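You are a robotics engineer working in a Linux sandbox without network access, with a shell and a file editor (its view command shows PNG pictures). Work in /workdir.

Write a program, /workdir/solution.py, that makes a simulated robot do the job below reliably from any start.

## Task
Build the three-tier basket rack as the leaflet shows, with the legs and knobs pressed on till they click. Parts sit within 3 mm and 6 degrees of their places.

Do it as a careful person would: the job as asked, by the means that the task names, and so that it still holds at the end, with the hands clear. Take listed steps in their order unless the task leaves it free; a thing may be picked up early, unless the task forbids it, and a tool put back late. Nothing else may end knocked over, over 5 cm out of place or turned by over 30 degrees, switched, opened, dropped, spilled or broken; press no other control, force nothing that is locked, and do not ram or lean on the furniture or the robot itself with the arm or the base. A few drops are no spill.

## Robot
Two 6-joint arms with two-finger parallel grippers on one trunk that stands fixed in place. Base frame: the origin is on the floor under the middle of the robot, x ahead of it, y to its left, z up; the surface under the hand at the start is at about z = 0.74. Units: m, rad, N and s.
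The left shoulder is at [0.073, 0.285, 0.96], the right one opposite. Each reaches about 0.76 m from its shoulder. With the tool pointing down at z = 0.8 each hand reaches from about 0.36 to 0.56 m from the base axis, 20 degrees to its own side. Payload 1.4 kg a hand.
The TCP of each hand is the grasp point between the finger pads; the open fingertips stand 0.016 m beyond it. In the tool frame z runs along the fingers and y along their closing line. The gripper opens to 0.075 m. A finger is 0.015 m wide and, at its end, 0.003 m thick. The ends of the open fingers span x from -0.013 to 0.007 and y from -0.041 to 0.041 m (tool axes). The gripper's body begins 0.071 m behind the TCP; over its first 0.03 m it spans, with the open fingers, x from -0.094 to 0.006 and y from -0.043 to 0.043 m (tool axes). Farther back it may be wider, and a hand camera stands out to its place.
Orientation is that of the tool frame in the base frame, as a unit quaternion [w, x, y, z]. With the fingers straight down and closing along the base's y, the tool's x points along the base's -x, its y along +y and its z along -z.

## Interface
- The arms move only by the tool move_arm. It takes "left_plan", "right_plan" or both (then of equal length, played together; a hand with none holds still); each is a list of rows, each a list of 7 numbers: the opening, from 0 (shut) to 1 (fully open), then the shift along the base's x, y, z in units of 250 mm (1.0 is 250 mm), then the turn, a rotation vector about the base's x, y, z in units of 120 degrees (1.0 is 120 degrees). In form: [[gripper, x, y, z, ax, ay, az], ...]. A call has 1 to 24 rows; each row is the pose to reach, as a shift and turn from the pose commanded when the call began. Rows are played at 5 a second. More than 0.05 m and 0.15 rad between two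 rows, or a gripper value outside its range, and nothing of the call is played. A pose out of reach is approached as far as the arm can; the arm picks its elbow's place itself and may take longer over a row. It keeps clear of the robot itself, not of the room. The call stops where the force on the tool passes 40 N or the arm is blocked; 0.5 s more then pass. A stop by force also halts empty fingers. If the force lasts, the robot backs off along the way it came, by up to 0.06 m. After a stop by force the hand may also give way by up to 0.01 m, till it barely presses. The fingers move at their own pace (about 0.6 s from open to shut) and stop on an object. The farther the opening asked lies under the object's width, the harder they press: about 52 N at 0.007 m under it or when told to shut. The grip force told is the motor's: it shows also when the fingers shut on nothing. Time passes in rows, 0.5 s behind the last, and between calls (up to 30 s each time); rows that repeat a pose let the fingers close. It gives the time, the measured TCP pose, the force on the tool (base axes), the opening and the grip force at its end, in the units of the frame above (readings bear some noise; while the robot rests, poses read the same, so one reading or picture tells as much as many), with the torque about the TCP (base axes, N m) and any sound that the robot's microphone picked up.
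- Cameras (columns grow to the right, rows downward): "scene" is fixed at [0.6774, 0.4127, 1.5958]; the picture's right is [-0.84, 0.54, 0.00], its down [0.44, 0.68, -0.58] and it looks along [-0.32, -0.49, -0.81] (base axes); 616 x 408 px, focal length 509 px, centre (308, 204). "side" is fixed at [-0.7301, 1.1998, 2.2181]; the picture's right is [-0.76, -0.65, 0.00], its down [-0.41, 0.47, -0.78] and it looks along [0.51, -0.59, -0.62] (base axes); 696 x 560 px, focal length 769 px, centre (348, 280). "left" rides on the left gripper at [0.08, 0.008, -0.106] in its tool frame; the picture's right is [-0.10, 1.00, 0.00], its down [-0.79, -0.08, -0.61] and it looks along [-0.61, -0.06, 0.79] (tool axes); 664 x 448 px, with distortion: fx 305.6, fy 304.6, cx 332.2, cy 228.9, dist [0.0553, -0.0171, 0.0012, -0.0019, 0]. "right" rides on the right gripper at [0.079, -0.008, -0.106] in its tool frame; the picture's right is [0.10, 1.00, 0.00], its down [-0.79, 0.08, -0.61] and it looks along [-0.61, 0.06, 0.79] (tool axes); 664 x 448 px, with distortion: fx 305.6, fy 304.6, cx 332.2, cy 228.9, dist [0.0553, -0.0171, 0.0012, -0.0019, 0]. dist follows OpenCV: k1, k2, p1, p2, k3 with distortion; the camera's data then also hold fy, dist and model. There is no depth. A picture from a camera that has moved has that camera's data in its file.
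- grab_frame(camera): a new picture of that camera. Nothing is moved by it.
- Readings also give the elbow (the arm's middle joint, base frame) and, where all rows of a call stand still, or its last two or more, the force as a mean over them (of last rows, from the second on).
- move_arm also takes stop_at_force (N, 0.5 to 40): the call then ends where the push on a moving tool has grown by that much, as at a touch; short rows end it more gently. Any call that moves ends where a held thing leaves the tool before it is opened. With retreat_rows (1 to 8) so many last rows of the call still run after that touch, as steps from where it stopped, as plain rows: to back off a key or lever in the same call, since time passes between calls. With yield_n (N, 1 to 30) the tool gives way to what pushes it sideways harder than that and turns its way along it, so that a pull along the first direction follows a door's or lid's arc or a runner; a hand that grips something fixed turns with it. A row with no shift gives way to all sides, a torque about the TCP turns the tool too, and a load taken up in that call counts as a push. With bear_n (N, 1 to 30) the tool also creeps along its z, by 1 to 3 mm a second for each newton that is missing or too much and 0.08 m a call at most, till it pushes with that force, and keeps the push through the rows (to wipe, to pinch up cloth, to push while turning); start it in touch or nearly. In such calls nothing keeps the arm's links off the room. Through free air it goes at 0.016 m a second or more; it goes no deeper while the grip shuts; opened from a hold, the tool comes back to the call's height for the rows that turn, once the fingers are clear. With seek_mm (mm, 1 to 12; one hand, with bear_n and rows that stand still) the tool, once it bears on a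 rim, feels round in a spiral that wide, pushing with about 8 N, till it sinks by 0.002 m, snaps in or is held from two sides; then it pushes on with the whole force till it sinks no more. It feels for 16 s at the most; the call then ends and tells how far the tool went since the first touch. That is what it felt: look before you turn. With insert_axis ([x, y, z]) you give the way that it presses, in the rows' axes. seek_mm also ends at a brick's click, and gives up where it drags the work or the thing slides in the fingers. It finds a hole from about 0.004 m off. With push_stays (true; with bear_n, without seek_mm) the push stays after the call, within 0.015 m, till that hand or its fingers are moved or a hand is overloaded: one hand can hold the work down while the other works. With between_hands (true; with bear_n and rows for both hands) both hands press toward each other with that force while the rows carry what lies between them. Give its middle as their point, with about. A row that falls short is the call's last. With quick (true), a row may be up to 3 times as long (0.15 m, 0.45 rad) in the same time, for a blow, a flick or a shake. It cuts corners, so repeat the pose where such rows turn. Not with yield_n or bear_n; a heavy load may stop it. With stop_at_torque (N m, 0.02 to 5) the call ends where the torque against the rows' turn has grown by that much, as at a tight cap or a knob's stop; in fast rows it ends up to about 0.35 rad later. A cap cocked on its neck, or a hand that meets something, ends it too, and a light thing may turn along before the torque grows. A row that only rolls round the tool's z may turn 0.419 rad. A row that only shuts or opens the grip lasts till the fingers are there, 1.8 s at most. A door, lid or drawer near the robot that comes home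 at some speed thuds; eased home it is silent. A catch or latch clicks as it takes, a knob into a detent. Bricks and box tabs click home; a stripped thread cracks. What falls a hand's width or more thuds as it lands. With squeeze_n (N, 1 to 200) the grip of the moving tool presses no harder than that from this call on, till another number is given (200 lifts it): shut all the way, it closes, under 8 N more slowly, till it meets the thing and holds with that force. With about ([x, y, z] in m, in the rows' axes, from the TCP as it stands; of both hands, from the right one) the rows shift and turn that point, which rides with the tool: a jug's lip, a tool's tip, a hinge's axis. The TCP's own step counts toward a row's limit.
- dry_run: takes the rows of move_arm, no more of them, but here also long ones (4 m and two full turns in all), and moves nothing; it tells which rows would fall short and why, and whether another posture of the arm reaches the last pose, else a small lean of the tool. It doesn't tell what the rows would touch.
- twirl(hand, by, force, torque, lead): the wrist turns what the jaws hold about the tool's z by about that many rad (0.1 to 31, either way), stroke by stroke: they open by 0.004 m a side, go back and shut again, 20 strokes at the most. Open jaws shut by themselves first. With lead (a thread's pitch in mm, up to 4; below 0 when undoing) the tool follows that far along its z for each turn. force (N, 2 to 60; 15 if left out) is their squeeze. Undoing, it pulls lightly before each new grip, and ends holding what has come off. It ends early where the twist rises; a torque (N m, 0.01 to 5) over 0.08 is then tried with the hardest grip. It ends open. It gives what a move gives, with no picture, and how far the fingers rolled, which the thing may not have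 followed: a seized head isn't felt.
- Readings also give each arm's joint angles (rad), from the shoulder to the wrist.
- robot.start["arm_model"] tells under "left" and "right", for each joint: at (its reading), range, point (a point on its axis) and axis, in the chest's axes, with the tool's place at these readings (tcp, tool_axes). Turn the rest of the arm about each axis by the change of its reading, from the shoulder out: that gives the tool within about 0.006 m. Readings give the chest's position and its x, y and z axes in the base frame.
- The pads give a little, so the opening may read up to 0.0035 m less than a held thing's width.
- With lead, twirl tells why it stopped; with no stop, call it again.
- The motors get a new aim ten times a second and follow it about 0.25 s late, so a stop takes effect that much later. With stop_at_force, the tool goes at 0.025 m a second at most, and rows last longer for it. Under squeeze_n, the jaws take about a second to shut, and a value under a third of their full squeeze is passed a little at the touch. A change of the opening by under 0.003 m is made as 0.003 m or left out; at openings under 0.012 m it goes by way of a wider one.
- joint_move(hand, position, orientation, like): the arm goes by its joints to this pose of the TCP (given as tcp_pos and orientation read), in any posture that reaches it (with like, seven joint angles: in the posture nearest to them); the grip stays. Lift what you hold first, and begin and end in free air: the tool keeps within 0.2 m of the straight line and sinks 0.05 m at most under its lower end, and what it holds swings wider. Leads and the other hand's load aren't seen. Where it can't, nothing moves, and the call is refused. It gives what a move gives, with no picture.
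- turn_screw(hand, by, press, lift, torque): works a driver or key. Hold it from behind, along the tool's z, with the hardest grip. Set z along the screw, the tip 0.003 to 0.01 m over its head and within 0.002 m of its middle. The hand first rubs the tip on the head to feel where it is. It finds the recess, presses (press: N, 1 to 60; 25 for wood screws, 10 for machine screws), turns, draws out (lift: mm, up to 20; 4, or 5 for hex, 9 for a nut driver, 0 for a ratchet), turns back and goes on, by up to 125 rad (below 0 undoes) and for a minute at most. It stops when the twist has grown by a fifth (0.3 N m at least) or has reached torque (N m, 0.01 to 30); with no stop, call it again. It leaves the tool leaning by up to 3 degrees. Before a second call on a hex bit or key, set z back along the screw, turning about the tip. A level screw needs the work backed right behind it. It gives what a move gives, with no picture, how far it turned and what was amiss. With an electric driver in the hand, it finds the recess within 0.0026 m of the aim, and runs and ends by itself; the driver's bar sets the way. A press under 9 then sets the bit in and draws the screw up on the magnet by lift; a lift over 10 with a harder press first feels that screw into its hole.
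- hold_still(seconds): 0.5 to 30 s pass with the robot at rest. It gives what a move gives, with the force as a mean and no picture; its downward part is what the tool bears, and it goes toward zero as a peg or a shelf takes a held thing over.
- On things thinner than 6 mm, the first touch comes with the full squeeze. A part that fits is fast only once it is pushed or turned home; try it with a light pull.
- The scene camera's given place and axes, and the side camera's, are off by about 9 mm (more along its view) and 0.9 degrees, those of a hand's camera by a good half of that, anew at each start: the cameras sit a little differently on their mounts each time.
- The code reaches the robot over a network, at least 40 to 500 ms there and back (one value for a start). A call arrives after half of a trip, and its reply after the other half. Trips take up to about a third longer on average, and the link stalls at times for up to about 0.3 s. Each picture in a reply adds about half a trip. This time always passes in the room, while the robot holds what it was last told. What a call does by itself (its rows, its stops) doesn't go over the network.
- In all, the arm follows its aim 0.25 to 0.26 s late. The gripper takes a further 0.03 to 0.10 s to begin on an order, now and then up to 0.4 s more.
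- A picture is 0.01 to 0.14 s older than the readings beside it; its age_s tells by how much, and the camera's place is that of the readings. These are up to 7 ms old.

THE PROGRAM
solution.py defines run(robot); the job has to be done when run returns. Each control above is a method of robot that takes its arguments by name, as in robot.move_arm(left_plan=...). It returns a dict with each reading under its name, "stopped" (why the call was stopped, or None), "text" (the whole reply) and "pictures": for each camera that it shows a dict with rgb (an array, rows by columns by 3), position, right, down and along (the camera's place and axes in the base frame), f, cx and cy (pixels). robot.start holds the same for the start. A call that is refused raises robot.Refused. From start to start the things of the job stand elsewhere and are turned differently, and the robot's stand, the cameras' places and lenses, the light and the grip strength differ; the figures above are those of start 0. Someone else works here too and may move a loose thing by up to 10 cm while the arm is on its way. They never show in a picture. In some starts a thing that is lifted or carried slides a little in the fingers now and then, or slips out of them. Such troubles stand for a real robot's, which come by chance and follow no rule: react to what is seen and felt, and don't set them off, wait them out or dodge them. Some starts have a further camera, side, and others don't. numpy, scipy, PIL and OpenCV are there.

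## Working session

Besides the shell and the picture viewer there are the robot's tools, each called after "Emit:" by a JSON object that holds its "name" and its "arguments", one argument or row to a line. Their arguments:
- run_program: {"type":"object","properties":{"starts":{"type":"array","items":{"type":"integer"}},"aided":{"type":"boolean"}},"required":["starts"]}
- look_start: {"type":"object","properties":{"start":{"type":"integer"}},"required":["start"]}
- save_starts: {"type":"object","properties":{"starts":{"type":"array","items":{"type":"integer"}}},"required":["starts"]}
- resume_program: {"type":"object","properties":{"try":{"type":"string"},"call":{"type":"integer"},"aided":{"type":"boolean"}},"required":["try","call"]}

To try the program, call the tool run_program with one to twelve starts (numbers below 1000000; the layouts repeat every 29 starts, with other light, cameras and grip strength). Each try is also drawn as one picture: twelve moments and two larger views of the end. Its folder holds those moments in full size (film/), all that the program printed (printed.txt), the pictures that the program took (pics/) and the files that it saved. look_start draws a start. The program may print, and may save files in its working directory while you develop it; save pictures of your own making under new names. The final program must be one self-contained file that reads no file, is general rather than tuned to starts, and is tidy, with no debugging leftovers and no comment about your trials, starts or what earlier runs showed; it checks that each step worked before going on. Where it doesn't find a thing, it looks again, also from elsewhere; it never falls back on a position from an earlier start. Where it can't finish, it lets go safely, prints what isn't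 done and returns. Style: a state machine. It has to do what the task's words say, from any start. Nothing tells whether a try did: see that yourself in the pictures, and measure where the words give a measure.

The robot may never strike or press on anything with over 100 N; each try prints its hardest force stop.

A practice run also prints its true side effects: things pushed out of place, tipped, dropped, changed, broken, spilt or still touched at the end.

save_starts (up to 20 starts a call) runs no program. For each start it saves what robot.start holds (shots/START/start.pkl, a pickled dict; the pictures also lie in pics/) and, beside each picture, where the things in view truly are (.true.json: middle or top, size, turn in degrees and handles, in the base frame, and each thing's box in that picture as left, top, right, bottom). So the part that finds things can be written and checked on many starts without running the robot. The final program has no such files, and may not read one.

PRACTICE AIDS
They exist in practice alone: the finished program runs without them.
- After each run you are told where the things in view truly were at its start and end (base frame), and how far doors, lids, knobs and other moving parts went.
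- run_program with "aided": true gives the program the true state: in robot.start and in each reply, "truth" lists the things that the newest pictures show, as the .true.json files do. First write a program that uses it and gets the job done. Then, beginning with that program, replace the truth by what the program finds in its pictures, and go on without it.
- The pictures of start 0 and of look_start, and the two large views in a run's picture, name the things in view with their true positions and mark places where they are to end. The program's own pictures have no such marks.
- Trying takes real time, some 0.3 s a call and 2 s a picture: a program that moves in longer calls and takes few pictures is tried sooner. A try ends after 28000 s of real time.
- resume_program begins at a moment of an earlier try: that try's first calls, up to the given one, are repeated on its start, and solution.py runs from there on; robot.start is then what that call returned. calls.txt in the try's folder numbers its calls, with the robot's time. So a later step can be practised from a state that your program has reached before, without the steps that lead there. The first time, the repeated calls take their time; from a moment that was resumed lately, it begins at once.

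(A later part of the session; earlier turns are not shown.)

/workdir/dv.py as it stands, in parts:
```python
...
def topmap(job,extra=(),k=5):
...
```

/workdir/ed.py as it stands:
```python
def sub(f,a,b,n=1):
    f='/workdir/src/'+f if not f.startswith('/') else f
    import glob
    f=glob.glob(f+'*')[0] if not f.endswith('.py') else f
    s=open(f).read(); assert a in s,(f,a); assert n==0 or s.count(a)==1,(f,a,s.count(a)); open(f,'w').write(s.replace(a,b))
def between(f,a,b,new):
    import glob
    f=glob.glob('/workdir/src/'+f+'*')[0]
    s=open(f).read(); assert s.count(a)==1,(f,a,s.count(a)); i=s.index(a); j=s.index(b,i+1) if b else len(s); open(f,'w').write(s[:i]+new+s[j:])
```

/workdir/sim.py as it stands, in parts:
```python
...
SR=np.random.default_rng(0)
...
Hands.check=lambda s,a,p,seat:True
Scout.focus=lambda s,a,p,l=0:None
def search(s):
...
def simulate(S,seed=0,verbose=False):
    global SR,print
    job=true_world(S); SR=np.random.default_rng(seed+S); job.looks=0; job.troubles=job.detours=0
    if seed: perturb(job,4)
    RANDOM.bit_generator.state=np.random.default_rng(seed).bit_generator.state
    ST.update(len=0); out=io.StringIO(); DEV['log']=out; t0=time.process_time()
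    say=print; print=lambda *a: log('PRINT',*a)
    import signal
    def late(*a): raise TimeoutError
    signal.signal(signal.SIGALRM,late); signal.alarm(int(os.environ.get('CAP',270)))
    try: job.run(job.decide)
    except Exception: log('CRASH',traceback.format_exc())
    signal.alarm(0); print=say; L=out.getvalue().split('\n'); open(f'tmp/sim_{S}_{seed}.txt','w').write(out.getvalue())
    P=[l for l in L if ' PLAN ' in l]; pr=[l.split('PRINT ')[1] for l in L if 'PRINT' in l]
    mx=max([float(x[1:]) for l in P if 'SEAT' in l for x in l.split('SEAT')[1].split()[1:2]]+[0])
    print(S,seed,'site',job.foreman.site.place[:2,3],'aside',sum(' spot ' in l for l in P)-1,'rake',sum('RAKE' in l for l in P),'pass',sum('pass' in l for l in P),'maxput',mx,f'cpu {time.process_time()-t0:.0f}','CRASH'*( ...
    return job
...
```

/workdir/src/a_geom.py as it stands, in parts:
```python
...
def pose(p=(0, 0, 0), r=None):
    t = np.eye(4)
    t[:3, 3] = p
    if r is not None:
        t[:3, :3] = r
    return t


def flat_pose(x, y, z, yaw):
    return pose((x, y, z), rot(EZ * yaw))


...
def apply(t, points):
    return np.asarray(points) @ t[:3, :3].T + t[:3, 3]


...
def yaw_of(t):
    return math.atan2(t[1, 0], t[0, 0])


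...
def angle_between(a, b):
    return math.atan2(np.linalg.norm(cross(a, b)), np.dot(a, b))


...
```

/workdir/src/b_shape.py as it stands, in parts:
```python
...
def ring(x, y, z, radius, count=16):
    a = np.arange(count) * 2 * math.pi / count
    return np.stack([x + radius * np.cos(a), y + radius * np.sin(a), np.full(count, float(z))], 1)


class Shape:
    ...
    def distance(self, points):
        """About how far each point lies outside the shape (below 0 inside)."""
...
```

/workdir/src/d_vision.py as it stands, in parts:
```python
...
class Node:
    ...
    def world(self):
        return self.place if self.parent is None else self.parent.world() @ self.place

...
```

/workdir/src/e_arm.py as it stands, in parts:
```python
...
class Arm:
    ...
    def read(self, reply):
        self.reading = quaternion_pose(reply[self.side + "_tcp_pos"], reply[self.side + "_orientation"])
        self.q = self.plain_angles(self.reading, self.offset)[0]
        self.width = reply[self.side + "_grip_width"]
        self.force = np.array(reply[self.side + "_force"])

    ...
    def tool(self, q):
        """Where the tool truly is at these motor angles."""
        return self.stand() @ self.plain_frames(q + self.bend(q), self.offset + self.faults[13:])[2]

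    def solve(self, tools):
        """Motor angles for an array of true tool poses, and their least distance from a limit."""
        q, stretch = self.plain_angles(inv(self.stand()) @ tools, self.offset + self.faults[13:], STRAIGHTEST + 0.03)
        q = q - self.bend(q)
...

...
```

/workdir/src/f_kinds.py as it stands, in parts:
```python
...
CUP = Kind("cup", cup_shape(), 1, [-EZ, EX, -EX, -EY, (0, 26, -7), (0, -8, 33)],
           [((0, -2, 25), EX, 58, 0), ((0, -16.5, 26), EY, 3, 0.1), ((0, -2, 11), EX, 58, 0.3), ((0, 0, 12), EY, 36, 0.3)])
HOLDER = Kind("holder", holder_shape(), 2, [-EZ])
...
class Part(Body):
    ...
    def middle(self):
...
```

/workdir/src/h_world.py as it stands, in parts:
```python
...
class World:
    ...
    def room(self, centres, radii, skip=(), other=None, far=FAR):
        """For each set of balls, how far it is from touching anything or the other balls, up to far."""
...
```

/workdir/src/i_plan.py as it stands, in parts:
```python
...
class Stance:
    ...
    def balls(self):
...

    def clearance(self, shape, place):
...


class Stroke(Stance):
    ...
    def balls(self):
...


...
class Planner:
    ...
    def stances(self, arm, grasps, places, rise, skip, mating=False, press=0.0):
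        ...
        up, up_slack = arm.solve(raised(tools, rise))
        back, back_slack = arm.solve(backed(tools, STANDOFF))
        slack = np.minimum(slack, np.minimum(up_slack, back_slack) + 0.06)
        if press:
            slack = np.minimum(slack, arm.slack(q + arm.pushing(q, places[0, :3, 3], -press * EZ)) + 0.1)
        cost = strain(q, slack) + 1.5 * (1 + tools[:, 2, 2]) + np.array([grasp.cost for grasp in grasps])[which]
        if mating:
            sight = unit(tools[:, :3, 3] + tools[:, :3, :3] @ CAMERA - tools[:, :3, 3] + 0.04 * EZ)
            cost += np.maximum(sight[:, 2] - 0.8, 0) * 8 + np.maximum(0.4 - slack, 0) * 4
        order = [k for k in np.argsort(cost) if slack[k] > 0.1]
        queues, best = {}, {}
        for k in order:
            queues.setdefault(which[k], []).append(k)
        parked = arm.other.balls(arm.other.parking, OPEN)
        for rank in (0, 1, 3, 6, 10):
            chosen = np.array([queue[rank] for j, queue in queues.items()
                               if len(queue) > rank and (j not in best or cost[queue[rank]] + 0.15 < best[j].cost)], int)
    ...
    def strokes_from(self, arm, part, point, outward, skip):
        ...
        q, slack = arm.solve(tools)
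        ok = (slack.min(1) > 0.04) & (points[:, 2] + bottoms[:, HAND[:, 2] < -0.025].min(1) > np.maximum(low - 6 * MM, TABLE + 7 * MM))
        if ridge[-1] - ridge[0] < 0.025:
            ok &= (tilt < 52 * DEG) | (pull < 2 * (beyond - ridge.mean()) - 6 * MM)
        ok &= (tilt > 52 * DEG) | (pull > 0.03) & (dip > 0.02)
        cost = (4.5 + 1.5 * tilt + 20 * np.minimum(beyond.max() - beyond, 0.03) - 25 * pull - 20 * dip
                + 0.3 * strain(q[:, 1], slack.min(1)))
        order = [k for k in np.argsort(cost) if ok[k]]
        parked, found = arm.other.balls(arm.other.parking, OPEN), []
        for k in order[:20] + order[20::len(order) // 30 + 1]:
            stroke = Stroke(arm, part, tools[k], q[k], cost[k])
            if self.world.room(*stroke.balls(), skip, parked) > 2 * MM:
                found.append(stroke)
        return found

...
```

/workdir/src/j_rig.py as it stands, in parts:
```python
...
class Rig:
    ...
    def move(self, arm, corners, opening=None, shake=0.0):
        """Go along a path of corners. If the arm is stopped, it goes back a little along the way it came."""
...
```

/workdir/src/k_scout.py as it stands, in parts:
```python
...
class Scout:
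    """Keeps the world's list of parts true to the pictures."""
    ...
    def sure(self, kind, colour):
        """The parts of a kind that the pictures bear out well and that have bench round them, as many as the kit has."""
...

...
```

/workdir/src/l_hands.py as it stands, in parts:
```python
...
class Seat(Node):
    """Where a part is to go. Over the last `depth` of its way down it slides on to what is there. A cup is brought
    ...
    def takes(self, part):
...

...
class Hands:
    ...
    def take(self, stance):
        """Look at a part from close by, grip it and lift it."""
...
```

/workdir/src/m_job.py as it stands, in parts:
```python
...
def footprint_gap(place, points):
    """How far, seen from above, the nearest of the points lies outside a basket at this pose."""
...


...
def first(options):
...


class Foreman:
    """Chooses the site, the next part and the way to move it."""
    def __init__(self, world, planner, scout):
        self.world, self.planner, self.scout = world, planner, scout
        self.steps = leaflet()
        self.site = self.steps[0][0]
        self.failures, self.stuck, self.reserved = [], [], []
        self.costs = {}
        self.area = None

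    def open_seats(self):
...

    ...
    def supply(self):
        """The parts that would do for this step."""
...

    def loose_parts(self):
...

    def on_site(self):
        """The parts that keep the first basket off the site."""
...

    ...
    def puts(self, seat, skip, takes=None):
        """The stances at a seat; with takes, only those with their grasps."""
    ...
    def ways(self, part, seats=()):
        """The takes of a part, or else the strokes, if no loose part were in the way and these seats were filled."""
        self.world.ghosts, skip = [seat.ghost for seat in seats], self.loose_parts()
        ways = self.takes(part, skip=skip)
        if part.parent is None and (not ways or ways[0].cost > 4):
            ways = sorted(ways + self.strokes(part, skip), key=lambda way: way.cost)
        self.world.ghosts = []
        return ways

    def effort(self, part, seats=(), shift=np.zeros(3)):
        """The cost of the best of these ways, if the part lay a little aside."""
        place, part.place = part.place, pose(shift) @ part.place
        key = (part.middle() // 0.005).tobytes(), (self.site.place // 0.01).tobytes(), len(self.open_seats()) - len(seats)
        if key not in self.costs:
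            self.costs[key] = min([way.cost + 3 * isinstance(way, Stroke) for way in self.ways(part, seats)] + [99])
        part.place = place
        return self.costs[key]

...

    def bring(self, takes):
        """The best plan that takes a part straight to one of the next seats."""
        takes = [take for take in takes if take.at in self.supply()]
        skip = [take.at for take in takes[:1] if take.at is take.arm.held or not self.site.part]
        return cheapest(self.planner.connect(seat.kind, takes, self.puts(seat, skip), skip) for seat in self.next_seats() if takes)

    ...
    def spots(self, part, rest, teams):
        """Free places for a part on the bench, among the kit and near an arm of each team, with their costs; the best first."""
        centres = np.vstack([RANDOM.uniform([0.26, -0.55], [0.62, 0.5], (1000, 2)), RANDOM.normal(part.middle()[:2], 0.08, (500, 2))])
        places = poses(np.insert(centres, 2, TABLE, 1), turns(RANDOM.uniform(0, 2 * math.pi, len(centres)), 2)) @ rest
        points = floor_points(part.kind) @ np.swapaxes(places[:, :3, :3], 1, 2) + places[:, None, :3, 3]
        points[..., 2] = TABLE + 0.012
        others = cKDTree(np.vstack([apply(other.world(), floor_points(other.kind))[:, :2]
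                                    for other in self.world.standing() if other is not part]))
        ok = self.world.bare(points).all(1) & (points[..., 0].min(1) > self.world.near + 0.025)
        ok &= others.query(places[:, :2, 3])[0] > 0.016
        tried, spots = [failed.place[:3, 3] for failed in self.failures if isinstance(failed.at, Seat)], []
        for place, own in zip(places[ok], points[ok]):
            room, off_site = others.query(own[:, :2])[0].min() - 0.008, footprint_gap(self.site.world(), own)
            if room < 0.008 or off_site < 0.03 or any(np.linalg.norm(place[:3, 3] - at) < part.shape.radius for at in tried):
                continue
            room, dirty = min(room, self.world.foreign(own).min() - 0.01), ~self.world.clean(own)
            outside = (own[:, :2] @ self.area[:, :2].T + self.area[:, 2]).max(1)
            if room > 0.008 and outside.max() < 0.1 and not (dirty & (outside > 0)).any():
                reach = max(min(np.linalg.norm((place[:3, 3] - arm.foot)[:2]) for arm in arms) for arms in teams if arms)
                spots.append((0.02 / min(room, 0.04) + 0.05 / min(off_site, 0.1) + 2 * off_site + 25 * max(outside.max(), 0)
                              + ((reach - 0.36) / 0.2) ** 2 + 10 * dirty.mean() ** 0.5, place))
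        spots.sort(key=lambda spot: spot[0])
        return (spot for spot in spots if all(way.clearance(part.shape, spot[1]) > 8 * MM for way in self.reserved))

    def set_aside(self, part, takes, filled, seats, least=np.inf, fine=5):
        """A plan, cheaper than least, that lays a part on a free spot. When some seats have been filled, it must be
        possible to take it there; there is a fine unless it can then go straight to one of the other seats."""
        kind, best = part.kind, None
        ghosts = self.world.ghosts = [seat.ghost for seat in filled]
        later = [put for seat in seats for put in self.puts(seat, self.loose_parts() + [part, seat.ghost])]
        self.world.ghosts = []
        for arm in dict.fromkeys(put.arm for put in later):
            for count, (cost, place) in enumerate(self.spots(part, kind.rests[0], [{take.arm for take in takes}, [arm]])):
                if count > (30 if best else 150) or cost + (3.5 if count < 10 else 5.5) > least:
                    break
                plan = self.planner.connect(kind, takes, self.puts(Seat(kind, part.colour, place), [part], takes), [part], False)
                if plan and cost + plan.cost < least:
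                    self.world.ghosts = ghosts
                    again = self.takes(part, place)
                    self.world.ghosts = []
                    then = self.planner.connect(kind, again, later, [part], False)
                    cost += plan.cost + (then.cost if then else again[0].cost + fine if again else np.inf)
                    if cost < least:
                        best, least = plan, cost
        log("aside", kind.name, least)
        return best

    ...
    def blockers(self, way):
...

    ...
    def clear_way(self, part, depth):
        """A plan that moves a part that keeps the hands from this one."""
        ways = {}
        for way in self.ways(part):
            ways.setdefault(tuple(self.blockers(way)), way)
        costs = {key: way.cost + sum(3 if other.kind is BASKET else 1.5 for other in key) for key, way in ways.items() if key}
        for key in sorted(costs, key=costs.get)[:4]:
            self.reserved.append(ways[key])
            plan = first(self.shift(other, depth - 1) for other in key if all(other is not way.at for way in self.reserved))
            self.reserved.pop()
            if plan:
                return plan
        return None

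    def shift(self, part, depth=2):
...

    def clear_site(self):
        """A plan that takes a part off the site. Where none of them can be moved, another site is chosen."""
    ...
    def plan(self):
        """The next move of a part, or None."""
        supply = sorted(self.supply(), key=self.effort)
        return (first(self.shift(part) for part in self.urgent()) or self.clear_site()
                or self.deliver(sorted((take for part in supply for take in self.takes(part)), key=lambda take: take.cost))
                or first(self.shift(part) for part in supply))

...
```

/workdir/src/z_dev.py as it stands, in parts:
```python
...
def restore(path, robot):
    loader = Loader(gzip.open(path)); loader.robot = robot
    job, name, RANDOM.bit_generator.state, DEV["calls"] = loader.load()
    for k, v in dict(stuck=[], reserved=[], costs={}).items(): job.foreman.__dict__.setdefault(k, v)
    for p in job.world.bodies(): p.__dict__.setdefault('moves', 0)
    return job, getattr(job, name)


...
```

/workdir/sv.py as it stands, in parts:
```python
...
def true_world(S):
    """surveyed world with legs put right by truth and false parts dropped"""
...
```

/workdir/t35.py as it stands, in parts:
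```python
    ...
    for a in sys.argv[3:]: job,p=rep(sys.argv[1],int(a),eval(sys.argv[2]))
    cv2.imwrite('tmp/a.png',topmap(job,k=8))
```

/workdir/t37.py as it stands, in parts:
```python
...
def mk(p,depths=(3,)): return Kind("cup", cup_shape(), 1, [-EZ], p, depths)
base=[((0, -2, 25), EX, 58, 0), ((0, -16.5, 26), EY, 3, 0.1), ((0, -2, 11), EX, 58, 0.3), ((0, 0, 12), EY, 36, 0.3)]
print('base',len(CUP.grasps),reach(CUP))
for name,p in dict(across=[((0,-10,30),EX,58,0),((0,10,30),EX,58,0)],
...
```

```bash
cd /workdir && cat > e7.py <<'EOF'
from ed import *
between('m_','    def effort(self','    def bring(self','''    def effort(self, part, seats=(), shift=np.zeros(3), rank=0):
        """The cost of the best of these ways, or of a lower rank, if the part lay a little aside."""
        place, part.place = part.place, pose(shift) @ part.place
        key = part, (part.world() // 0.004).tobytes(), (self.site.place // 0.01).tobytes(), frozenset(self.open_seats()) - set(seats)
        if key not in self.costs:
            self.costs[key] = sorted(way.cost + 3 * isinstance(way, Stroke) for way in self.ways(part, seats)) + [99] * 4
        part.place = place
        return self.costs[key][rank]

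    def efforts(self, part, seats=()):
        """The effort, and for a small part near the rack also what it would be with bad luck."""
        near = part.kind is not BASKET and part.moves < 2 and footprint_gap(self.site.place, part.middle()[None]) < 0.22
        return np.array([self.effort(part, seats)] + [self.effort(part, seats, shift, 3) for shift in ring(0, 0, 0, 0.012, 4) if near])

    def shut_off(self, part, seats):
        """Whether filling these seats might make a part hard to get."""
        return (self.efforts(part, seats) > np.maximum(self.efforts(part) + 0.8, 2.5)).any()

    def before(self, part):
        """The open seats up to the end of the last step that needs such a part, and the open seats of that step."""
        steps = [[seat for seat in step if not seat.part] for step in self.steps]
        last = max((k for k, step in enumerate(steps) if step and step[0].takes(part)), default=len(steps) - 1)
        return sum(steps[:last + (part.kind is not BASKET)], []), steps[last]

    def urgent(self):
        """The parts that are too far to be gripped or that the rack is about to shut off, the most pressing first."""
        parts = [part for part in self.loose_parts() if part in self.scout.sure(part.kind, part.colour) and (
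            (self.efforts(part).max() if self.site.part else self.effort(part)) > 4
            or self.shut_off(part, self.before(part)[0] if part in self.supply() else self.step()))]
        return sorted(parts, key=lambda part: (part in self.supply(), not self.shut_off(part, self.step()), self.effort(part)))

    def rescue(self):
        """A plan that moves an urgent part, if possible without harm to the others."""
        urgent = self.urgent()
        for part in urgent:
            self.waiting = [other for other in urgent if other is not part]
            plan, self.waiting = self.shift(part), []
            if plan:
                return plan
        return None

    def next_seats(self):
        """The far seats of this step, but for those where a part would be in the way."""
        step = self.step()
        return [seat for seat in step if seat.world()[0, 3] > step[0].world()[0, 3] - 0.06 and not self.on_site()
                and all(way.clearance(seat.kind.shape, seat.world()) > 4 * MM for way in self.reserved)
                and not any(self.shut_off(part, [seat]) for part in self.waiting)]

''')
sub('m_','self.failures, self.stuck, self.reserved = [], [], []','self.failures, self.stuck, self.reserved, self.waiting = [], [], [], []')
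sub('m_','return (first(self.shift(part) for part in self.urgent()) or self.clear_site()','return (self.rescue() or self.clear_site()')
sub('m_','cost += plan.cost + (then.cost if then else again[0].cost + fine if again else np.inf)','cost += plan.cost + (3 / len(again) + (then.cost if then else again[0].cost + fine) if again else np.inf)')
sub('i_','''            if self.world.room(*stroke.balls(), skip, parked) > 2 * MM:
                found.append(stroke)''','''            if (all(body.shape.distance(apply(inv(body.world()), stroke.raked)).min() > 0.025 for body in rack)
                    and self.world.room(*stroke.balls(), skip, parked) > 2 * MM):
                found.append(stroke)''')
sub('i_','''        parked, found = arm.other.balls(arm.other.parking, OPEN), []
''','''        parked, found = arm.other.balls(arm.other.parking, OPEN), []
        rack = ([body for body in self.world.parts if body.built] + self.world.ghosts)[:1]
''')
sub('f_','''((0, -2, 11), EX, 58, 0.3), ((0, 0, 12), EY, 36, 0.3)])''','''((0, -2, 11), EX, 58, 0.3), ((0, 0, 12), EY, 36, 0.3)]
           + [((0, y, 30), EX, 58, 0.6) for y in (-10, 10)] + [((x, 3.55, 31), EY, 43.1, 0.6) for x in (-20, 0, 20)])''')
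sub('i_','np.maximum(0.4 - slack, 0) * 4','np.maximum(0.4 - slack, 0) * 4 + np.maximum(0.55 - q[:, 2], 0) * 6')
sub('z_','dict(stuck=[], reserved=[], costs={})','dict(stuck=[], reserved=[], costs={}, waiting=[])')
EOF
python3 e7.py; grep -n "self.world.parts" src/*.py | grep -n "append\|remove" ; python3 - <<'EOF'
s=open('/workdir/sim.py').read()
s=s.replace("Scout.focus=lambda s,a,p,l=0:None","""Hands.look_across=lambda s,a,seat:None
def focus(s,a,p,l=0):
    if p.parent is None and not p.built and not hasattr(p,'jolted'):
        m=p.middle(); p.jolted=True; p.place=pose(m+[*SR.normal(0,2.5*MM,2),0])@flat_pose(0,0,0,SR.normal(0,2*DEG))@pose(-m)@p.place
Scout.focus=focus""")
s=s.replace("job=true_world(S); SR","job=true_world(S); job.scout.searches=0; job.mated=False; job.trouble=None; SR")
open('/workdir/sim.py','w').write(s)
EOF
(python3 sim.py '[12,16,1]' > tmp/s1.txt 2>&1 &); python3 sim.py '[19,8,14]'; sleep 5; cat tmp/s1.txt
```

```text
4:src/k_scout.py:60:                    self.world.parts.append(new)
5:src/k_scout.py:165:            self.world.parts.append(Part(BASKET, colour, place))
8:src/l_hands.py:118:        self.world.parts.append(part)
19 0 site [0.44 0.03] aside 3 rake 0 pass 4 maxput 1.4 cpu 39  []
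8 0 site [ 0.46 -0.02] aside 10 rake 5 pass 3 maxput 2.8 cpu 61  ['there is no room to grip the leg that way']
14 0 site [ 0.43 -0.03] aside 8 rake 1 pass 6 maxput 1.9 cpu 35  ['there is no room to grip the leg that way']
12 0 site [ 0.47 -0.12] aside 5 rake 0 pass 3 maxput 1.3 cpu 45  []
16 0 site [ 0.46 -0.06] aside 5 rake 0 pass 4 maxput 1.2 cpu 43  []
1 0 site [ 0.45 -0.06] aside 5 rake 1 pass 3 maxput 1.3 cpu 32  []
```

```bash
cd /workdir && cat > sp.sh <<'EOF'
#!/bin/bash
grep -E "PLAN|RAKE|PRINT|site|CRASH" tmp/sim_$1_${2:-0}.txt | sed 's/array//g; s/  */ /g; s/\[ /[/g; s/^\[[^]]*\]//; s/grasp.*//; s/PLAN //; s/white //; s/\. / /g; s/\.\]/]/g; s/-> pass.*->/-> P ->/; s/ tilt[0-9]*//g; s/ 7[0-9][0-9]\]/]/g' | cut -c1-90
EOF
chmod +x sp.sh; ./sp.sh 8; echo; ./sp.sh 14; echo; ./sp.sh 1 | head -20
```

```text
 site [0.46 -0.02] 90.0
 leg r c0.6 at[411 -69] -> spot r c0.7 at[388 -260] 
 blue cup r c1.3 at[658 -129] -> spot r c1.1 at[544 -405] 
 RAKE basket [731 -460] r c3.9 at[670 -446] roll94 pull60 beyond57
 leg l c0.6 at[498 225] -> spot l c0.7 at[435 213] 
 blue cup r c0.3 at[381 -162] -> spot r c0.3 at[547 -517] 
 black knob r c0.5 at[441 -249] -> spot r c0.5 at[496 -239] 
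 black knob r c0.5 at[553 -260] -> spot r c0.5 at[433 -232] 
 black knob r c0.5 at[434 -232] -> spot r c0.5 at[411 -354] 
 leg r c0.6 at[380 -2] -> spot r c0.7 at[422 -211] 
 green basket r c0.4 at[514 -177] -> spot r c0.4 at[457 -109] 
 RAKE leg [695 13] r c5.2 at[655 20] roll97 pull60 beyond32
 RAKE leg [718 -15] r c4.9 at[729 -10] roll87 pull60 beyond24
 RAKE leg [689 -28] r c3.9 at[706 -21] roll96 pull60 beyond29
 RAKE leg [651 -44] r c3.6 at[673 -35] roll95 pull60 beyond32
 divider r c0.3 at[390 -472] -> SEAT r c0.3 at[457 -16] 
 leg r c1.3 at[588 -79] -> SEAT r c2.8 at[515 -100 839] 
 leg l c0.9 at[377 121] -> SEAT l c1.2 at[511 80 834] 
 leg r c0.9 at[397 -291] -> SEAT r c1.2 at[393 67 834] 
 leg l c0.9 at[438 225] -> SEAT l c1.2 at[393 -98 825] 
 black knob r c0.6 at[352 -101] -> spot r c0.6 at[376 -280] 
 yellow basket l c0.5 at[627 242] -> SEAT l c0.6 at[456 77 872] 
 divider r c0.5 at[425 -478] -> SEAT r c0.4 at[456 -16 882] 
 leg l c1.1 at[477 168] -> SEAT l c1.0 at[511 79 937] 
 leg r c0.9 at[437 -239] -> SEAT r c1.2 at[510 -109 935] 
 leg r c1.1 at[460 -295] -> SEAT r c1.4 at[393 67 896] 
 PRINT there is no room to grip the leg that way
 leg l c0.6 at[445 304] -> P -> SEAT r c0.2 at[397 -107 933] 
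 leg r c0.7 at[454 -294] -> P -> SEAT l c0.2 at[397 76 933] 
 red basket r c1.1 at[643 -361] -> P -> SEAT l c1.3 at[397 20 972] 
 divider r c0.7 at[461 -484] -> SEAT r c0.5 at[456 -16 983] 
 black knob r c0.9 at[548 -308] -> SEAT r c0.7 at[513 -108 1003] 
 black knob l c1.1 at[372 -272] -> SEAT l c0.9 at[512 79 1002] 
 black knob r c0.7 at[492 -240] -> SEAT r c0.6 at[394 -109 1004] 
 black knob r c0.9 at[406 -353] -> SEAT r c0.7 at[395 69 1003] 
 blue cup r c0.5 at[553 -433] -> SEAT r c0.5 at[456 -145 970] 
 blue cup r c1.3 at[553 -497] -> spot r c1.0 at[428 -217] 
 blue cup l c1.7 at[407 -208] -> SEAT l c1.2 at[456 94 974] 
 PRINT The rack is built.

 site [0.43 -0.03] 90.0
 leg r c0.6 at[432 -43] -> spot r c0.9 at[522 -388] 
 leg l c0.6 at[373 60] -> spot l c0.6 at[445 176] 
 black knob r c0.6 at[527 -46] -> spot r c0.6 at[385 -257] 
 leg r c0.6 at[442 34] -> spot r c0.8 at[548 -475] 
 leg l c0.9 at[506 32] -> spot l c0.6 at[439 312] 
 blue cup r c1.2 at[596 -14] -> spot r c1.4 at[675 -137] 
 green basket r c0.4 at[559 -289] -> spot r c0.4 at[427 -124] 
 blue cup r c1.3 at[675 -137] -> spot r c1.7 at[573 -244] 
 divider r c0.3 at[411 -540] -> SEAT r c0.3 at[427 -30] 
 leg l c0.7 at[400 106] -> P -> SEAT r c0.2 at[487 -121 832] 
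 leg l c1.0 at[445 327] -> SEAT l c1.2 at[481 65 814] 
 leg r c1.0 at[547 -480] -> SEAT r c1.2 at[363 52 814] 
 leg l c1.3 at[495 255] -> SEAT l c1.5 at[363 -113] 
 PRINT there is no room to grip the leg that way
 leg r c1.2 at[543 -361] -> SEAT r c1.9 at[366 -130] 
 yellow basket l c0.5 at[623 292] -> SEAT l c0.6 at[426 63 872] 
 divider r c0.4 at[447 -538] -> SEAT r c0.3 at[427 -30 883] 
 leg l c1.0 at[496 248] -> SEAT l c1.3 at[481 65 904] 
 leg l c0.6 at[471 159] -> P -> SEAT r c0.3 at[487 -121 933] 
 leg r c0.9 at[391 -190] -> P -> SEAT l c0.3 at[368 -118 924] 
 PRINT there is no room to grip the leg that way
 leg r c1.6 at[396 -190] -> P -> SEAT l c0.2 at[368 61 933] 
 leg r c2.4 at[677 -236] -> P -> SEAT l c0.3 at[368 -118 924] 
 PRINT there is no room to grip the leg that way
 blue cup r c0.3 at[572 -219] -> spot r c0.3 at[529 -258] 
 RAKE leg [707 -216] r c3.6 at[732 -213] roll94 pull60 beyond33
 leg r c1.6 at[638 -247] -> P -> SEAT l c0.3 at[368 -118 924] 
 red basket r c0.8 at[706 -375] -> SEAT r c0.9 at[426 63 973] 
 divider r c0.7 at[483 -535] -> SEAT r c0.5 at[426 -30 983] 
 black knob r c0.7 at[430 -413] -> SEAT r c0.6 at[484 -123 1004] 
 black knob r c1.1 at[638 -331] -> SEAT r c0.9 at[483 54 1002] 
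 black knob r c0.7 at[445 -268] -> SEAT r c0.6 at[364 -124 1004] 
 black knob r c0.7 at[384 -257] -> SEAT r c0.7 at[366 55 1004] 
 blue cup r c0.6 at[422 -342] -> SEAT r c0.4 at[427 -160 970] 
 blue cup r c1.7 at[534 -240] -> SEAT r c1.4 at[446 79 974] 
 PRINT The rack is built.

 site [0.45 -0.06] 90.0
 leg r c0.5 at[385 -106] -> spot r c0.6 at[341 -260] 
 leg r c0.6 at[412 15] -> spot r c0.7 at[323 -370] 
 RAKE leg [643 234] l c3.5 at[656 232] roll-35 pull60 beyond21
 green basket r c0.4 at[503 -284] -> spot r c0.4 at[447 -154] 
 leg r c1.4 at[614 -108] -> spot r c1.4 at[465 -354] 
 divider r c0.3 at[367 -483] -> SEAT r c0.3 at[447 -61] 
 leg l c0.9 at[335 74] -> SEAT l c1.2 at[501 35 834] 
 leg r c0.9 at[324 -365] -> SEAT r c1.2 at[500 -154 834] 
 leg r c0.9 at[315 -52] -> SEAT r c1.3 at[382 23 814] 
 leg r c1.2 at[331 -281] -> SEAT r c1.1 at[383 -158 836] 
 yellow basket l c0.6 at[626 167] -> SEAT l c0.6 at[446 32 872] 
 divider r c0.4 at[402 -490] -> SEAT r c0.3 at[447 -61 883] 
 black knob r c0.7 at[356 -183] -> spot r c0.8 at[421 -281] 
 leg r c1.1 at[466 -359] -> SEAT r c1.2 at[500 -154 935] 
 leg l c0.6 at[482 214] -> P -> SEAT r c0.4 at[507 28 933] 
 leg l c0.7 at[455 121] -> P -> SEAT r c0.2 at[387 -151 933] 
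 leg l c1.4 at[616 263] -> P -> SEAT r c0.4 at[386 27 938] 
 red basket r c0.9 at[605 -609] -> SEAT r c0.7 at[446 -154 973] 
 divider r c0.5 at[437 -497] -> SEAT r c0.7 at[446 -61 984] 
```

```bash
cd /workdir && python3 - <<'EOF'
from ed import *
sub('m_','''        ok &= others.query(places[:, :2, 3])[0] > 0.016
''','''        ok &= (others.query(places[:, :2, 3])[0] > 0.016) & (cdist(centres, [arm.foot[:2] for arm in self.world.arms]).min(1) < 0.59)
''')
EOF
(CAP=200 python3 sim.py 'range(0,29,2)' > tmp/s1.txt 2>&1 &); CAP=200 timeout 570 python3 sim.py 'range(1,29,2)' > tmp/s2.txt 2>&1;  cat tmp/s1.txt tmp/s2.txt | cut -c1-250
```

```text
0 0 site [0.42 0.  ] aside 5 rake 0 pass 3 maxput 1.4 cpu 39  []
2 0 site [ 0.47 -0.03] aside 2 rake 0 pass 4 maxput 1.4 cpu 33  []
4 0 site [ 0.47 -0.08] aside 4 rake 0 pass 4 maxput 1.3 cpu 39  []
6 0 site [ 0.43 -0.08] aside 6 rake 0 pass 2 maxput 1.3 cpu 39  []
8 0 site [ 0.46 -0.02] aside 10 rake 5 pass 3 maxput 2.8 cpu 79  ['there is no room to grip the leg that way']
10 0 site [ 0.45 -0.03] aside 4 rake 1 pass 4 maxput 3.1 cpu 95  ['there is no way to bring a blue cup to its place', 'Not done: blue cup']
12 0 site [ 0.47 -0.12] aside 5 rake 0 pass 3 maxput 1.3 cpu 59  []
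14 0 site [ 0.43 -0.03] aside 6 rake 1 pass 6 maxput 1.9 cpu 52  ['there is no room to grip the leg that way']
16 0 site [ 0.46 -0.06] aside 5 rake 0 pass 4 maxput 1.2 cpu 53  []
18 0 site [ 0.46 -0.05] aside 14 rake 3 pass 3 maxput 2.7 cpu 73  []
1 0 site [ 0.45 -0.06] aside 5 rake 1 pass 3 maxput 1.3 cpu 32  []
3 0 site [ 0.44 -0.08] aside 4 rake 0 pass 6 maxput 3.1 cpu 43  []
5 0 site [0.43 0.02] aside 10 rake 0 pass 4 maxput 1.3 cpu 35  ['there is no room to grip the cup that way']
7 0 site [ 0.47 -0.07] aside 5 rake 0 pass 3 maxput 1.3 cpu 41  []
9 0 site [ 0.44 -0.06] aside 8 rake 0 pass 4 maxput 1.2 cpu 49  []
11 0 site [0.43 0.  ] aside 7 rake 2 pass 6 maxput 2.7 cpu 56  []
13 0 site [ 0.47 -0.07] aside 8 rake 1 pass 1 maxput 1.3 cpu 66  ['there is no room to grip the leg that way']
15 0 site [ 0.46 -0.06] aside 8 rake 0 pass 2 maxput 1.3 cpu 70  ['there is no room to grip the leg that way']
17 0 site [ 0.47 -0.03] aside 6 rake 1 pass 3 maxput 1.2 cpu 38  []
19 0 site [0.44 0.03] aside 3 rake 0 pass 4 maxput 1.4 cpu 50  []
21 0 site [ 0.43 -0.05] aside 4 rake 0 pass 4 maxput 1.2 cpu 39  []
```

```bash
cd /workdir && ./sp.sh 10 | uniq -c | tail -24; echo; ./sp.sh 5 | head -24; echo; ./sp.sh 18 | head -32
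```

```text
      1  leg l c0.6 at[479 100] -> spot l c0.6 at[364 263] 
      1  green basket r c0.5 at[527 -140] -> spot r c0.4 at[447 -124] 
      1  divider r c0.4 at[345 -369] -> SEAT r c0.3 at[447 -30] 
      1  leg l c0.8 at[555 121] -> P -> SEAT r c0.2 at[507 -121 832] 
      1  leg l c0.9 at[339 156] -> SEAT l c1.2 at[501 65 825] 
      1  leg l c1.1 at[412 232] -> SEAT l c1.0 at[383 -113 827] 
      1  leg l c1.2 at[347 234] -> SEAT l c1.0 at[381 64 836] 
      1  black knob r c0.5 at[519 -179] -> spot r c0.5 at[496 -321] 
      1  yellow basket l c0.5 at[464 506] -> SEAT l c0.5 at[447 63 873] 
      1  divider r c0.5 at[381 -372] -> SEAT r c0.3 at[447 -30 883] 
      1  leg l c1.0 at[368 399] -> SEAT l c1.2 at[501 65 935] 
      1  leg l c0.5 at[354 347] -> P -> SEAT r c0.3 at[507 -121 924] 
      1  leg l c0.6 at[500 207] -> P -> SEAT r c0.2 at[387 -122 933] 
      1  leg r c1.0 at[425 -220] -> P -> SEAT l c0.2 at[387 61 933] 
      1  red basket r c0.7 at[638 -418] -> SEAT r c0.6 at[446 -123 974] 
      1  divider r c0.8 at[417 -375] -> SEAT r c0.5 at[446 -30 983] 
      1  black knob l c0.9 at[335 -179] -> SEAT l c0.7 at[503 63 1003] 
      1  RAKE cup [669 107] l c3.5 at[701 97] roll-95 pull60 beyond42
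      1  black knob r c0.9 at[497 -252] -> SEAT r c0.7 at[503 -123 1003] 
      1  black knob r c0.7 at[491 -321] -> SEAT r c0.6 at[384 -124 1004] 
      1  black knob l c0.9 at[353 -240] -> SEAT l c0.7 at[383 63 1003] 
      1  blue cup r c0.9 at[322 6] -> SEAT r c3.1 at[450 -145 970] 
     15  PRINT there is no way to bring a blue cup to its place
      1  PRINT Not done: blue cup

 site [0.43 0.01] 90.0
 leg l c0.6 at[414 148] -> spot l c0.6 at[418 225] 
 leg l c0.6 at[476 68] -> spot l c0.9 at[442 356] 
 leg r c0.6 at[394 -11] -> spot r c0.6 at[467 -314] 
 blue cup r c0.3 at[374 -268] -> spot r c0.4 at[426 -199] 
 blue cup r c0.2 at[409 -200] -> spot r c0.3 at[351 -333] 
 green basket r c0.4 at[525 -258] -> spot r c0.4 at[488 -263] 
 leg r c1.4 at[632 -66] -> spot r c1.3 at[392 -187] 
 green basket r c0.4 at[488 -263] -> spot r c0.5 at[427 -79] 
 divider r c0.3 at[364 -439] -> SEAT r c0.3 at[427 15] 
 leg l c0.9 at[351 312] -> SEAT l c1.3 at[480 108 803] 
 leg l c1.2 at[438 362] -> SEAT l c1.0 at[482 -69 836] 
 leg l c0.9 at[350 203] -> SEAT l c1.2 at[363 -68 814] 
 leg l c1.3 at[418 227] -> SEAT l c1.1 at[365 113 836] 
 black knob r c0.6 at[413 -115] -> spot r c0.5 at[405 -258] 
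 yellow basket l c0.5 at[618 268] -> SEAT l c0.5 at[427 108 873] 
 divider r c0.5 at[399 -434] -> SEAT r c0.4 at[426 15 882] 
 leg r c0.6 at[496 -324] -> P -> SEAT l c0.3 at[487 105 933] 
 leg l c0.6 at[468 241] -> P -> SEAT r c0.3 at[487 -77 924] 
 leg r c0.7 at[390 -188] -> P -> SEAT l c0.3 at[368 -73 933] 
 leg r c0.7 at[325 -179] -> P -> SEAT l c0.2 at[367 106 933] 
 red basket r c0.7 at[524 -480] -> SEAT r c0.6 at[426 -78 974] 
 divider r c0.7 at[435 -429] -> SEAT r c0.9 at[426 15 983] 
 black knob r c0.9 at[549 -352] -> SEAT r c0.7 at[483 -79 1003] 

 site [0.46 -0.05] 90.0
 black knob r c0.5 at[361 -116] -> spot r c0.5 at[448 -290] 
 leg l c0.8 at[532 37] -> spot l c0.8 at[458 262] 
 leg r c1.6 at[633 -94] -> spot r c1.5 at[491 -345] 
 RAKE leg [677 -29] r c4.4 at[694 -22] roll89 pull35 beyond29
 RAKE leg [656 -44] l c4.1 at[676 -55] roll-85 pull60 beyond33
 blue cup l c0.2 at[388 -14] -> spot l c0.3 at[458 167] 
 blue cup r c0.2 at[372 -213] -> spot r c0.3 at[361 -294] 
 black knob r c0.5 at[447 -290] -> spot r c0.5 at[329 -202] 
 black knob r c0.5 at[328 -202] -> spot r c0.5 at[438 -282] 
 black knob r c0.5 at[438 -282] -> spot r c0.5 at[337 -209] 
 black knob r c0.5 at[337 -209] -> spot r c0.5 at[447 -268] 
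 black knob r c0.6 at[566 -278] -> spot r c0.5 at[335 -206] 
 black knob r c0.5 at[337 -206] -> spot r c0.5 at[326 -177] 
 leg l c0.6 at[475 232] -> spot l c0.7 at[322 191] 
 green basket r c0.5 at[493 -200] -> spot r c0.6 at[631 -296] 
 leg l c1.4 at[597 -13] -> spot l c1.7 at[440 246] 
 RAKE leg [677 43] l c3.8 at[713 27] roll100 pull60 beyond49
 green basket r c0.6 at[631 -296] -> spot r c0.5 at[456 -139] 
 divider r c0.4 at[336 -398] -> SEAT r c0.3 at[457 -46] 
 leg l c0.6 at[465 94] -> P -> SEAT r c0.2 at[517 -136 832] 
 leg l c1.4 at[606 68] -> SEAT l c2.7 at[521 52 839] 
 leg l c1.1 at[440 279] -> SEAT l c1.0 at[393 -128 836] 
 leg l c1.1 at[319 186] -> SEAT l c1.0 at[392 51 836] 
 yellow basket l c0.5 at[572 328] -> SEAT l c0.5 at[457 47 873] 
 divider r c0.5 at[371 -407] -> SEAT r c0.3 at[457 -46 883] 
 leg r c1.0 at[495 -323] -> SEAT r c1.2 at[510 -139 915] 
 leg l c1.0 at[360 158] -> SEAT l c1.2 at[510 50 935] 
 leg l c0.6 at[344 279] -> P -> SEAT r c0.3 at[398 42 933] 
 leg l c1.0 at[338 -7] -> P -> SEAT r c0.2 at[397 -137 933] 
 red basket r c0.5 at[557 -526] -> SEAT r c0.6 at[456 -139 974] 
 divider r c0.8 at[406 -416] -> SEAT r c0.5 at[456 -46 983] 
```

```bash
cd /workdir && cat tmp/s1.txt tmp/s2.txt | grep -E "^2[0-9] " | cut -c1-250; cat > t38.py <<'EOF'
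exec(open('sim.py').read().split("if __name__")[0])
class Halt(BaseException): pass
_r=Foreman.rake
def rk(self,part,leeway):
    p=_r(self,part,leeway)
    if p and part.kind is CUP:
        global F; F=self; raise Halt
    return p
Foreman.rake=rk
_u=Foreman.urgent
def u(self):
    p=min(self.loose_parts(),key=lambda p:np.linalg.norm(p.middle()[:2]-[.669,.108])); sys.stdout.write(f"{len(self.open_seats())} {self.efforts(p)} {self.efforts(p,self.step())}\n"); return _u(self)
Foreman.urgent=u
try: simulate(10)
except Halt: pass
DEV['log']=None
p=min(F.loose_parts(),key=lambda p:np.linalg.norm(p.middle()[:2]-[.669,.108]))
sys.stdout.write(str([(t.arm.side,round(t.cost,1),t.grasp.width) for t in F.takes(p)])+'\n')
sys.stdout.write(str([(type(t).__name__,t.arm.side,round(t.cost,1),t.grasp.width,len(F.blockers(t))) for t in F.ways(p)][:8])+'\n')
EOF
python3 t38.py
```

```text
21 0 site [ 0.43 -0.05] aside 4 rake 0 pass 4 maxput 1.2 cpu 39  []
20 [1.24 1.6  1.47 1.25 1.55] [1.24 1.6  1.47 1.25 1.55]
20 [1.24 1.6  1.47 1.25 1.55] [1.24 1.6  1.47 1.25 1.55]
20 [1.24 1.6  1.47 1.25 1.55] [1.24 1.6  1.47 1.25 1.55]
20 [1.24 1.6  1.47 1.25 1.55] [1.24 1.6  1.47 1.25 1.55]
19 [1.24 1.6  1.47 1.25 1.55] [1.24 1.6  1.47 1.25 1.55]
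18 [1.24 1.6  1.47 1.25 1.55] [1.24 1.6  1.47 1.25 1.55]
17 [1.24 1.6  1.47 1.25 1.55] [1.24 1.6  1.47 1.25 1.55]
16 [1.24 1.6  1.47 1.25 1.55] [1.24 1.6  1.47 1.25 1.55]
15 [1.24 1.6  1.47 1.25 1.55] [1.24 1.6  1.47 1.25 1.55]
14 [1.24 1.6  1.47 1.25 1.55] [1.24 1.6  1.47 1.25 1.55]
14 [1.24 1.6  1.47 1.25 1.55] [1.24 1.6  1.47 1.25 1.55]
13 [1.24 1.6  1.47 1.25 1.55] [1.24 1.6  1.47 1.25 1.55]
12 [1.24 1.6  1.47 1.25 1.55] [ 1.24  1.6   1.47  1.25 99.  ]
11 [ 1.24  1.6   1.47  1.25 99.  ] [ 1.24  1.6   1.47  1.25 99.  ]
10 [ 1.24  1.6   1.47  1.25 99.  ] [ 1.24  1.6   1.47  1.25 99.  ]
9 [ 1.24  1.6   1.47  1.25 99.  ] [ 1.24  1.6   1.47  1.25 99.  ]
8 [ 1.24  1.6   1.47  1.25 99.  ] [ 1.24  1.6   1.47  1.26 99.  ]
7 [ 1.24  1.6   1.47  1.26 99.  ] [ 1.24  1.6   1.47  1.26 99.  ]
6 [ 1.24  1.6   1.47  1.26 99.  ] [ 6.51  6.67 99.    6.56  6.6 ]
5 [ 6.51  6.67 99.    6.56  6.6 ] [ 6.51  6.67 99.    6.56  6.6 ]
[]
[('Stroke', 'left', np.float64(3.5), 0, 0), ('Stroke', 'left', np.float64(3.6), 0, 0), ('Stroke', 'left', np.float64(3.6), 0, 0), ('Stroke', 'left', np.float64(3.6), 0, 0), ('Stroke', 'left', np.float64(3.6), 0, 0), ('Stroke', 'left', np.float64(3.6), 0, 0), ('Stroke', 'left', np.float64(3.6), 0, 0), ('Stroke', 'left', np.float64(3.7), 0, 0)]
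```

```bash
cd /workdir && cat > t38.py <<'EOF'
exec(open('sim.py').read().split("if __name__")[0])
class Halt(BaseException): pass
_u=Foreman.urgent
def u(self):
    global F; F=self
    if len(self.open_seats())==12: raise Halt
    return _u(self)
Foreman.urgent=u
try: simulate(10)
except Halt: pass
DEV['log']=None; import builtins; print=builtins.print
p=min(F.loose_parts(),key=lambda p:np.linalg.norm(p.middle()[:2]-[.669,.108]))
T=F.takes(p); print([(t.arm.side[0],round(float(t.cost),1),t.grasp.width,round(angle_between(-EZ,t.tool[:3,2])/DEG)) for t in T])
print([(u.kind.name,u.middle()) for u in _u(F)])
for k,(c,place) in enumerate(itertools.islice(F.spots(p,CUP.rests[0],[[T[0].arm]]),150)):
    P=F.puts(Seat(CUP,'blue',place),[p],T)
    if P: print(k,round(c,1),place[:2,3],len(P),P[0].cost)
print(k)
print(F.move(p))
cv2.imwrite('tmp/a.png',topmap(type('J',(),dict(world=F.world,foreman=F)),k=8))
EOF
python3 t38.py
```

```text
[('l', 1.2, 0.058, 45), ('l', 1.2, 0.058, 45), ('l', 1.4, 0.058, 36), ('l', 1.5, 0.058, 36), ('l', 1.5, 0.058, 45)]
[('cup', array([0.67, 0.11, 0.76]))]
149
[26 0s 26c] aside cup inf
None
```

```bash
cd /workdir && cat >> t38.py <<'EOF'
S=list(F.spots(p,CUP.rests[0],[[T[0].arm]])); print(len(S))
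for k,(c,place) in enumerate(S):
    tools=place@np.array([t.grasp.tool for t in T]); q,sl=T[0].arm.solve(tools)
    P=F.puts(Seat(CUP,'blue',place),[p],T)
    if k<150 and k%8==0 or P: print(k,round(c,1),place[:2,3],round(yaw_of(place)/DEG),sl.max().round(2),F.world.room(*T[0].arm.balls(q[sl.argmax()],.074),[p]),len(P))
cv2.imwrite('tmp/a.png',topmap(type('J',(),dict(world=F.world,foreman=F)),[s[1][:3,3] for s in S[:150]],k=8))
EOF
python3 t38.py
```

```text
[('l', 1.2, 0.058, 45), ('l', 1.2, 0.058, 45), ('l', 1.4, 0.058, 36), ('l', 1.5, 0.058, 36), ('l', 1.5, 0.058, 45)]
[('cup', array([0.67, 0.11, 0.76]))]
149
[26 0s 24c] aside cup inf
None
295
0 1.3 [0.37 0.22] -100 -2.16 -0.11230105064776837 0
8 1.4 [0.35 0.24] 94 -1.72 -0.15559634465698274 0
16 1.6 [0.49 0.35] -66 -4.42 -0.10098055856016493 0
24 1.8 [0.46 0.44] -18 -3.24 -0.09856855284058459 0
32 1.8 [0.51 0.4 ] 117 -1.1 -0.15232341074267935 0
40 1.9 [0.48 0.45] 164 -1.11 -0.2018271025029878 0
48 2.0 [0.56 0.34] 143 -0.76 -0.19745392415409052 0
56 2.0 [0.49 0.48] 74 -1.07 -0.16440670363579774 0
64 2.1 [0.58 0.17] -16 -3.6 -0.09848696141276876 0
72 2.2 [0.6  0.17] -88 -7.14 -0.06697611221485984 0
80 2.2 [0.6  0.27] 68 -0.75 -0.18590016722916974 0
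88 2.3 [0.58 0.18] 162 -2.96 -0.10856946832443466 0
96 2.3 [0.62 0.22] 17 -1.58 -0.12771858562204014 0
104 2.4 [0.59 0.13] -88 -7.15 -0.06696169604652964 0
112 2.5 [0.62 0.14] -135 -7.44 -0.0641645057891866 0
120 2.6 [0.63 0.13] 108 -0.37 -0.16012306433537754 0
128 2.6 [0.6  0.11] -165 -6.37 -0.0775596328283213 0
136 2.7 [0.62 0.11] 60 -0.48 -0.1843231439059167 0
144 2.9 [0.6  0.07] 97 -0.45 -0.1691350130133807 0
```

View /workdir/tmp/a.png

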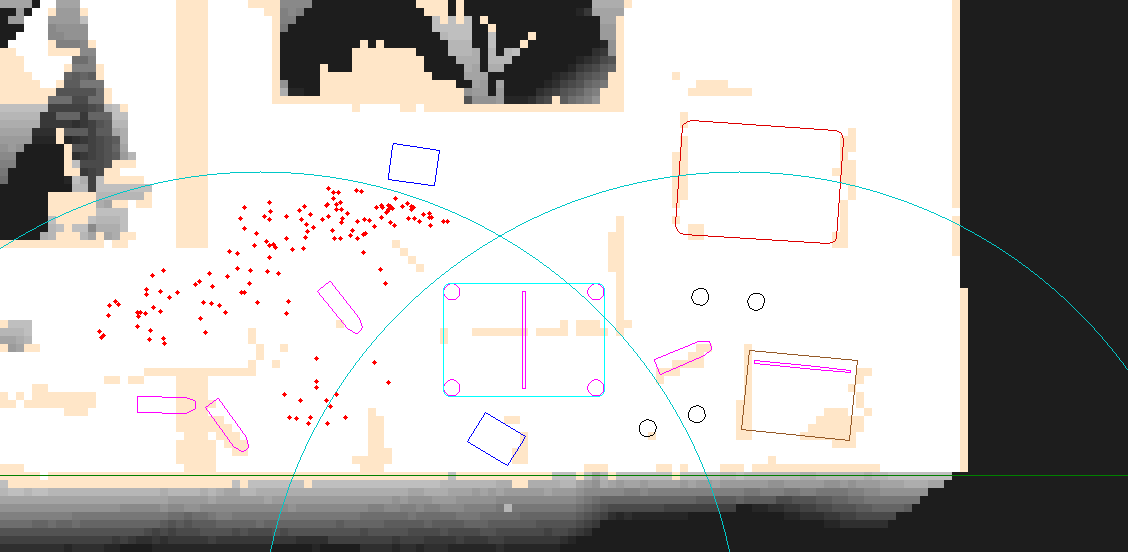

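```bash
cd /workdir && python3 - <<'EOF'
from ed import *
sub('m_','''        self.world.ghosts = []
        for arm in dict.fromkeys(put.arm for put in later):
            for count, (cost, place) in enumerate(self.spots(part, kind.rests[0], [{take.arm for take in takes}, [arm]])):
''','''        self.world.ghosts = []
        rest = min(kind.rests, key=lambda rest: all((rest @ kind.spins @ take.grasp.tool)[:, 2, 2].min() > -0.5 for take in takes))
        for arm in dict.fromkeys(put.arm for put in later):
            for count, (cost, place) in enumerate(self.spots(part, rest, [{take.arm for take in takes}, [arm]])):
''')
sub('m_','''        costs = {key: way.cost + sum(3 if other.kind is BASKET else 1.5 for other in key) for key, way in ways.items() if key}
        for key in sorted(costs, key=costs.get)[:4]:
''','''        costs = {key: way.cost + sum(3 if other.kind is BASKET else 1.5 for other in key) for key, way in ways.items()}
        for key in itertools.takewhile(lambda key: key or not (self.reserved or self.waiting), sorted(costs, key=costs.get)[:4]):
''')
EOF
cat tmp/s1.txt tmp/s2.txt | grep -E "^2[0-9] " | cut -c1-250; (CAP=200 python3 sim.py '[10,18,20,22,24,26,28]' > tmp/s1.txt 2>&1 &); CAP=200 timeout 570 python3 sim.py '[23,25,27,5,8,11]' > tmp/s2.txt 2>&1; sleep 45;  cat tmp/s1.txt tmp/s2.txt | cut -c1-250
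```

```text
20 0 site [0.44 0.02] aside 8 rake 4 pass 4 maxput 1.3 cpu 68  ['there is no room to rake the leg nearer']
22 0 site [0.43 0.03] aside 4 rake 0 pass 3 maxput 1.4 cpu 31  ['there is no room to grip the cup that way']
24 0 site [ 0.46 -0.03] aside 9 rake 4 pass 6 maxput 1.9 cpu 39  ['there is no room to grip the knob that way']
26 0 site [ 0.44 -0.03] aside 3 rake 0 pass 4 maxput 2.1 cpu 34  []
21 0 site [ 0.43 -0.05] aside 4 rake 0 pass 4 maxput 1.2 cpu 39  []
10 0 site [ 0.45 -0.03] aside 5 rake 0 pass 5 maxput 3.1 cpu 40  []
18 0 site [ 0.46 -0.05] aside 5 rake 4 pass 4 maxput 1.2 cpu 61  ['there is no way to bring a white leg to its place', 'Not done: white leg, red basket, white divider, black knob, ']
20 0 site [0.43 0.  ] aside 9 rake 7 pass 3 maxput 3.1 cpu 80  ['there is no room to rake the leg nearer']
22 0 site [0.43 0.03] aside 4 rake 0 pass 3 maxput 1.4 cpu 33  ['there is no room to grip the cup that way']
24 0 site [ 0.46 -0.03] aside 9 rake 4 pass 6 maxput 1.9 cpu 42  ['there is no room to grip the knob that way']
26 0 site [ 0.44 -0.03] aside 3 rake 0 pass 4 maxput 2.1 cpu 38  []

23 0 site [ 0.42 -0.08] aside 9 rake 10 pass 3 maxput 3.4 cpu 61  []
25 0 site [ 0.43 -0.06] aside 8 rake 2 pass 3 maxput 1.6 cpu 50  ['there is no room to rake the leg nearer', 'there is no room to grip the leg that way']
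27 0 site [0.43 0.01] aside 6 rake 0 pass 5 maxput 1.2 cpu 30  []
5 0 site [0.43 0.02] aside 7 rake 1 pass 3 maxput 1.9 cpu 38  ['there is no room to grip the cup that way']
8 0 site [ 0.46 -0.02] aside 6 rake 8 pass 4 maxput 1.3 cpu 63  []
11 0 site [0.43 0.  ] aside 7 rake 2 pass 6 maxput 2.7 cpu 42  []
```

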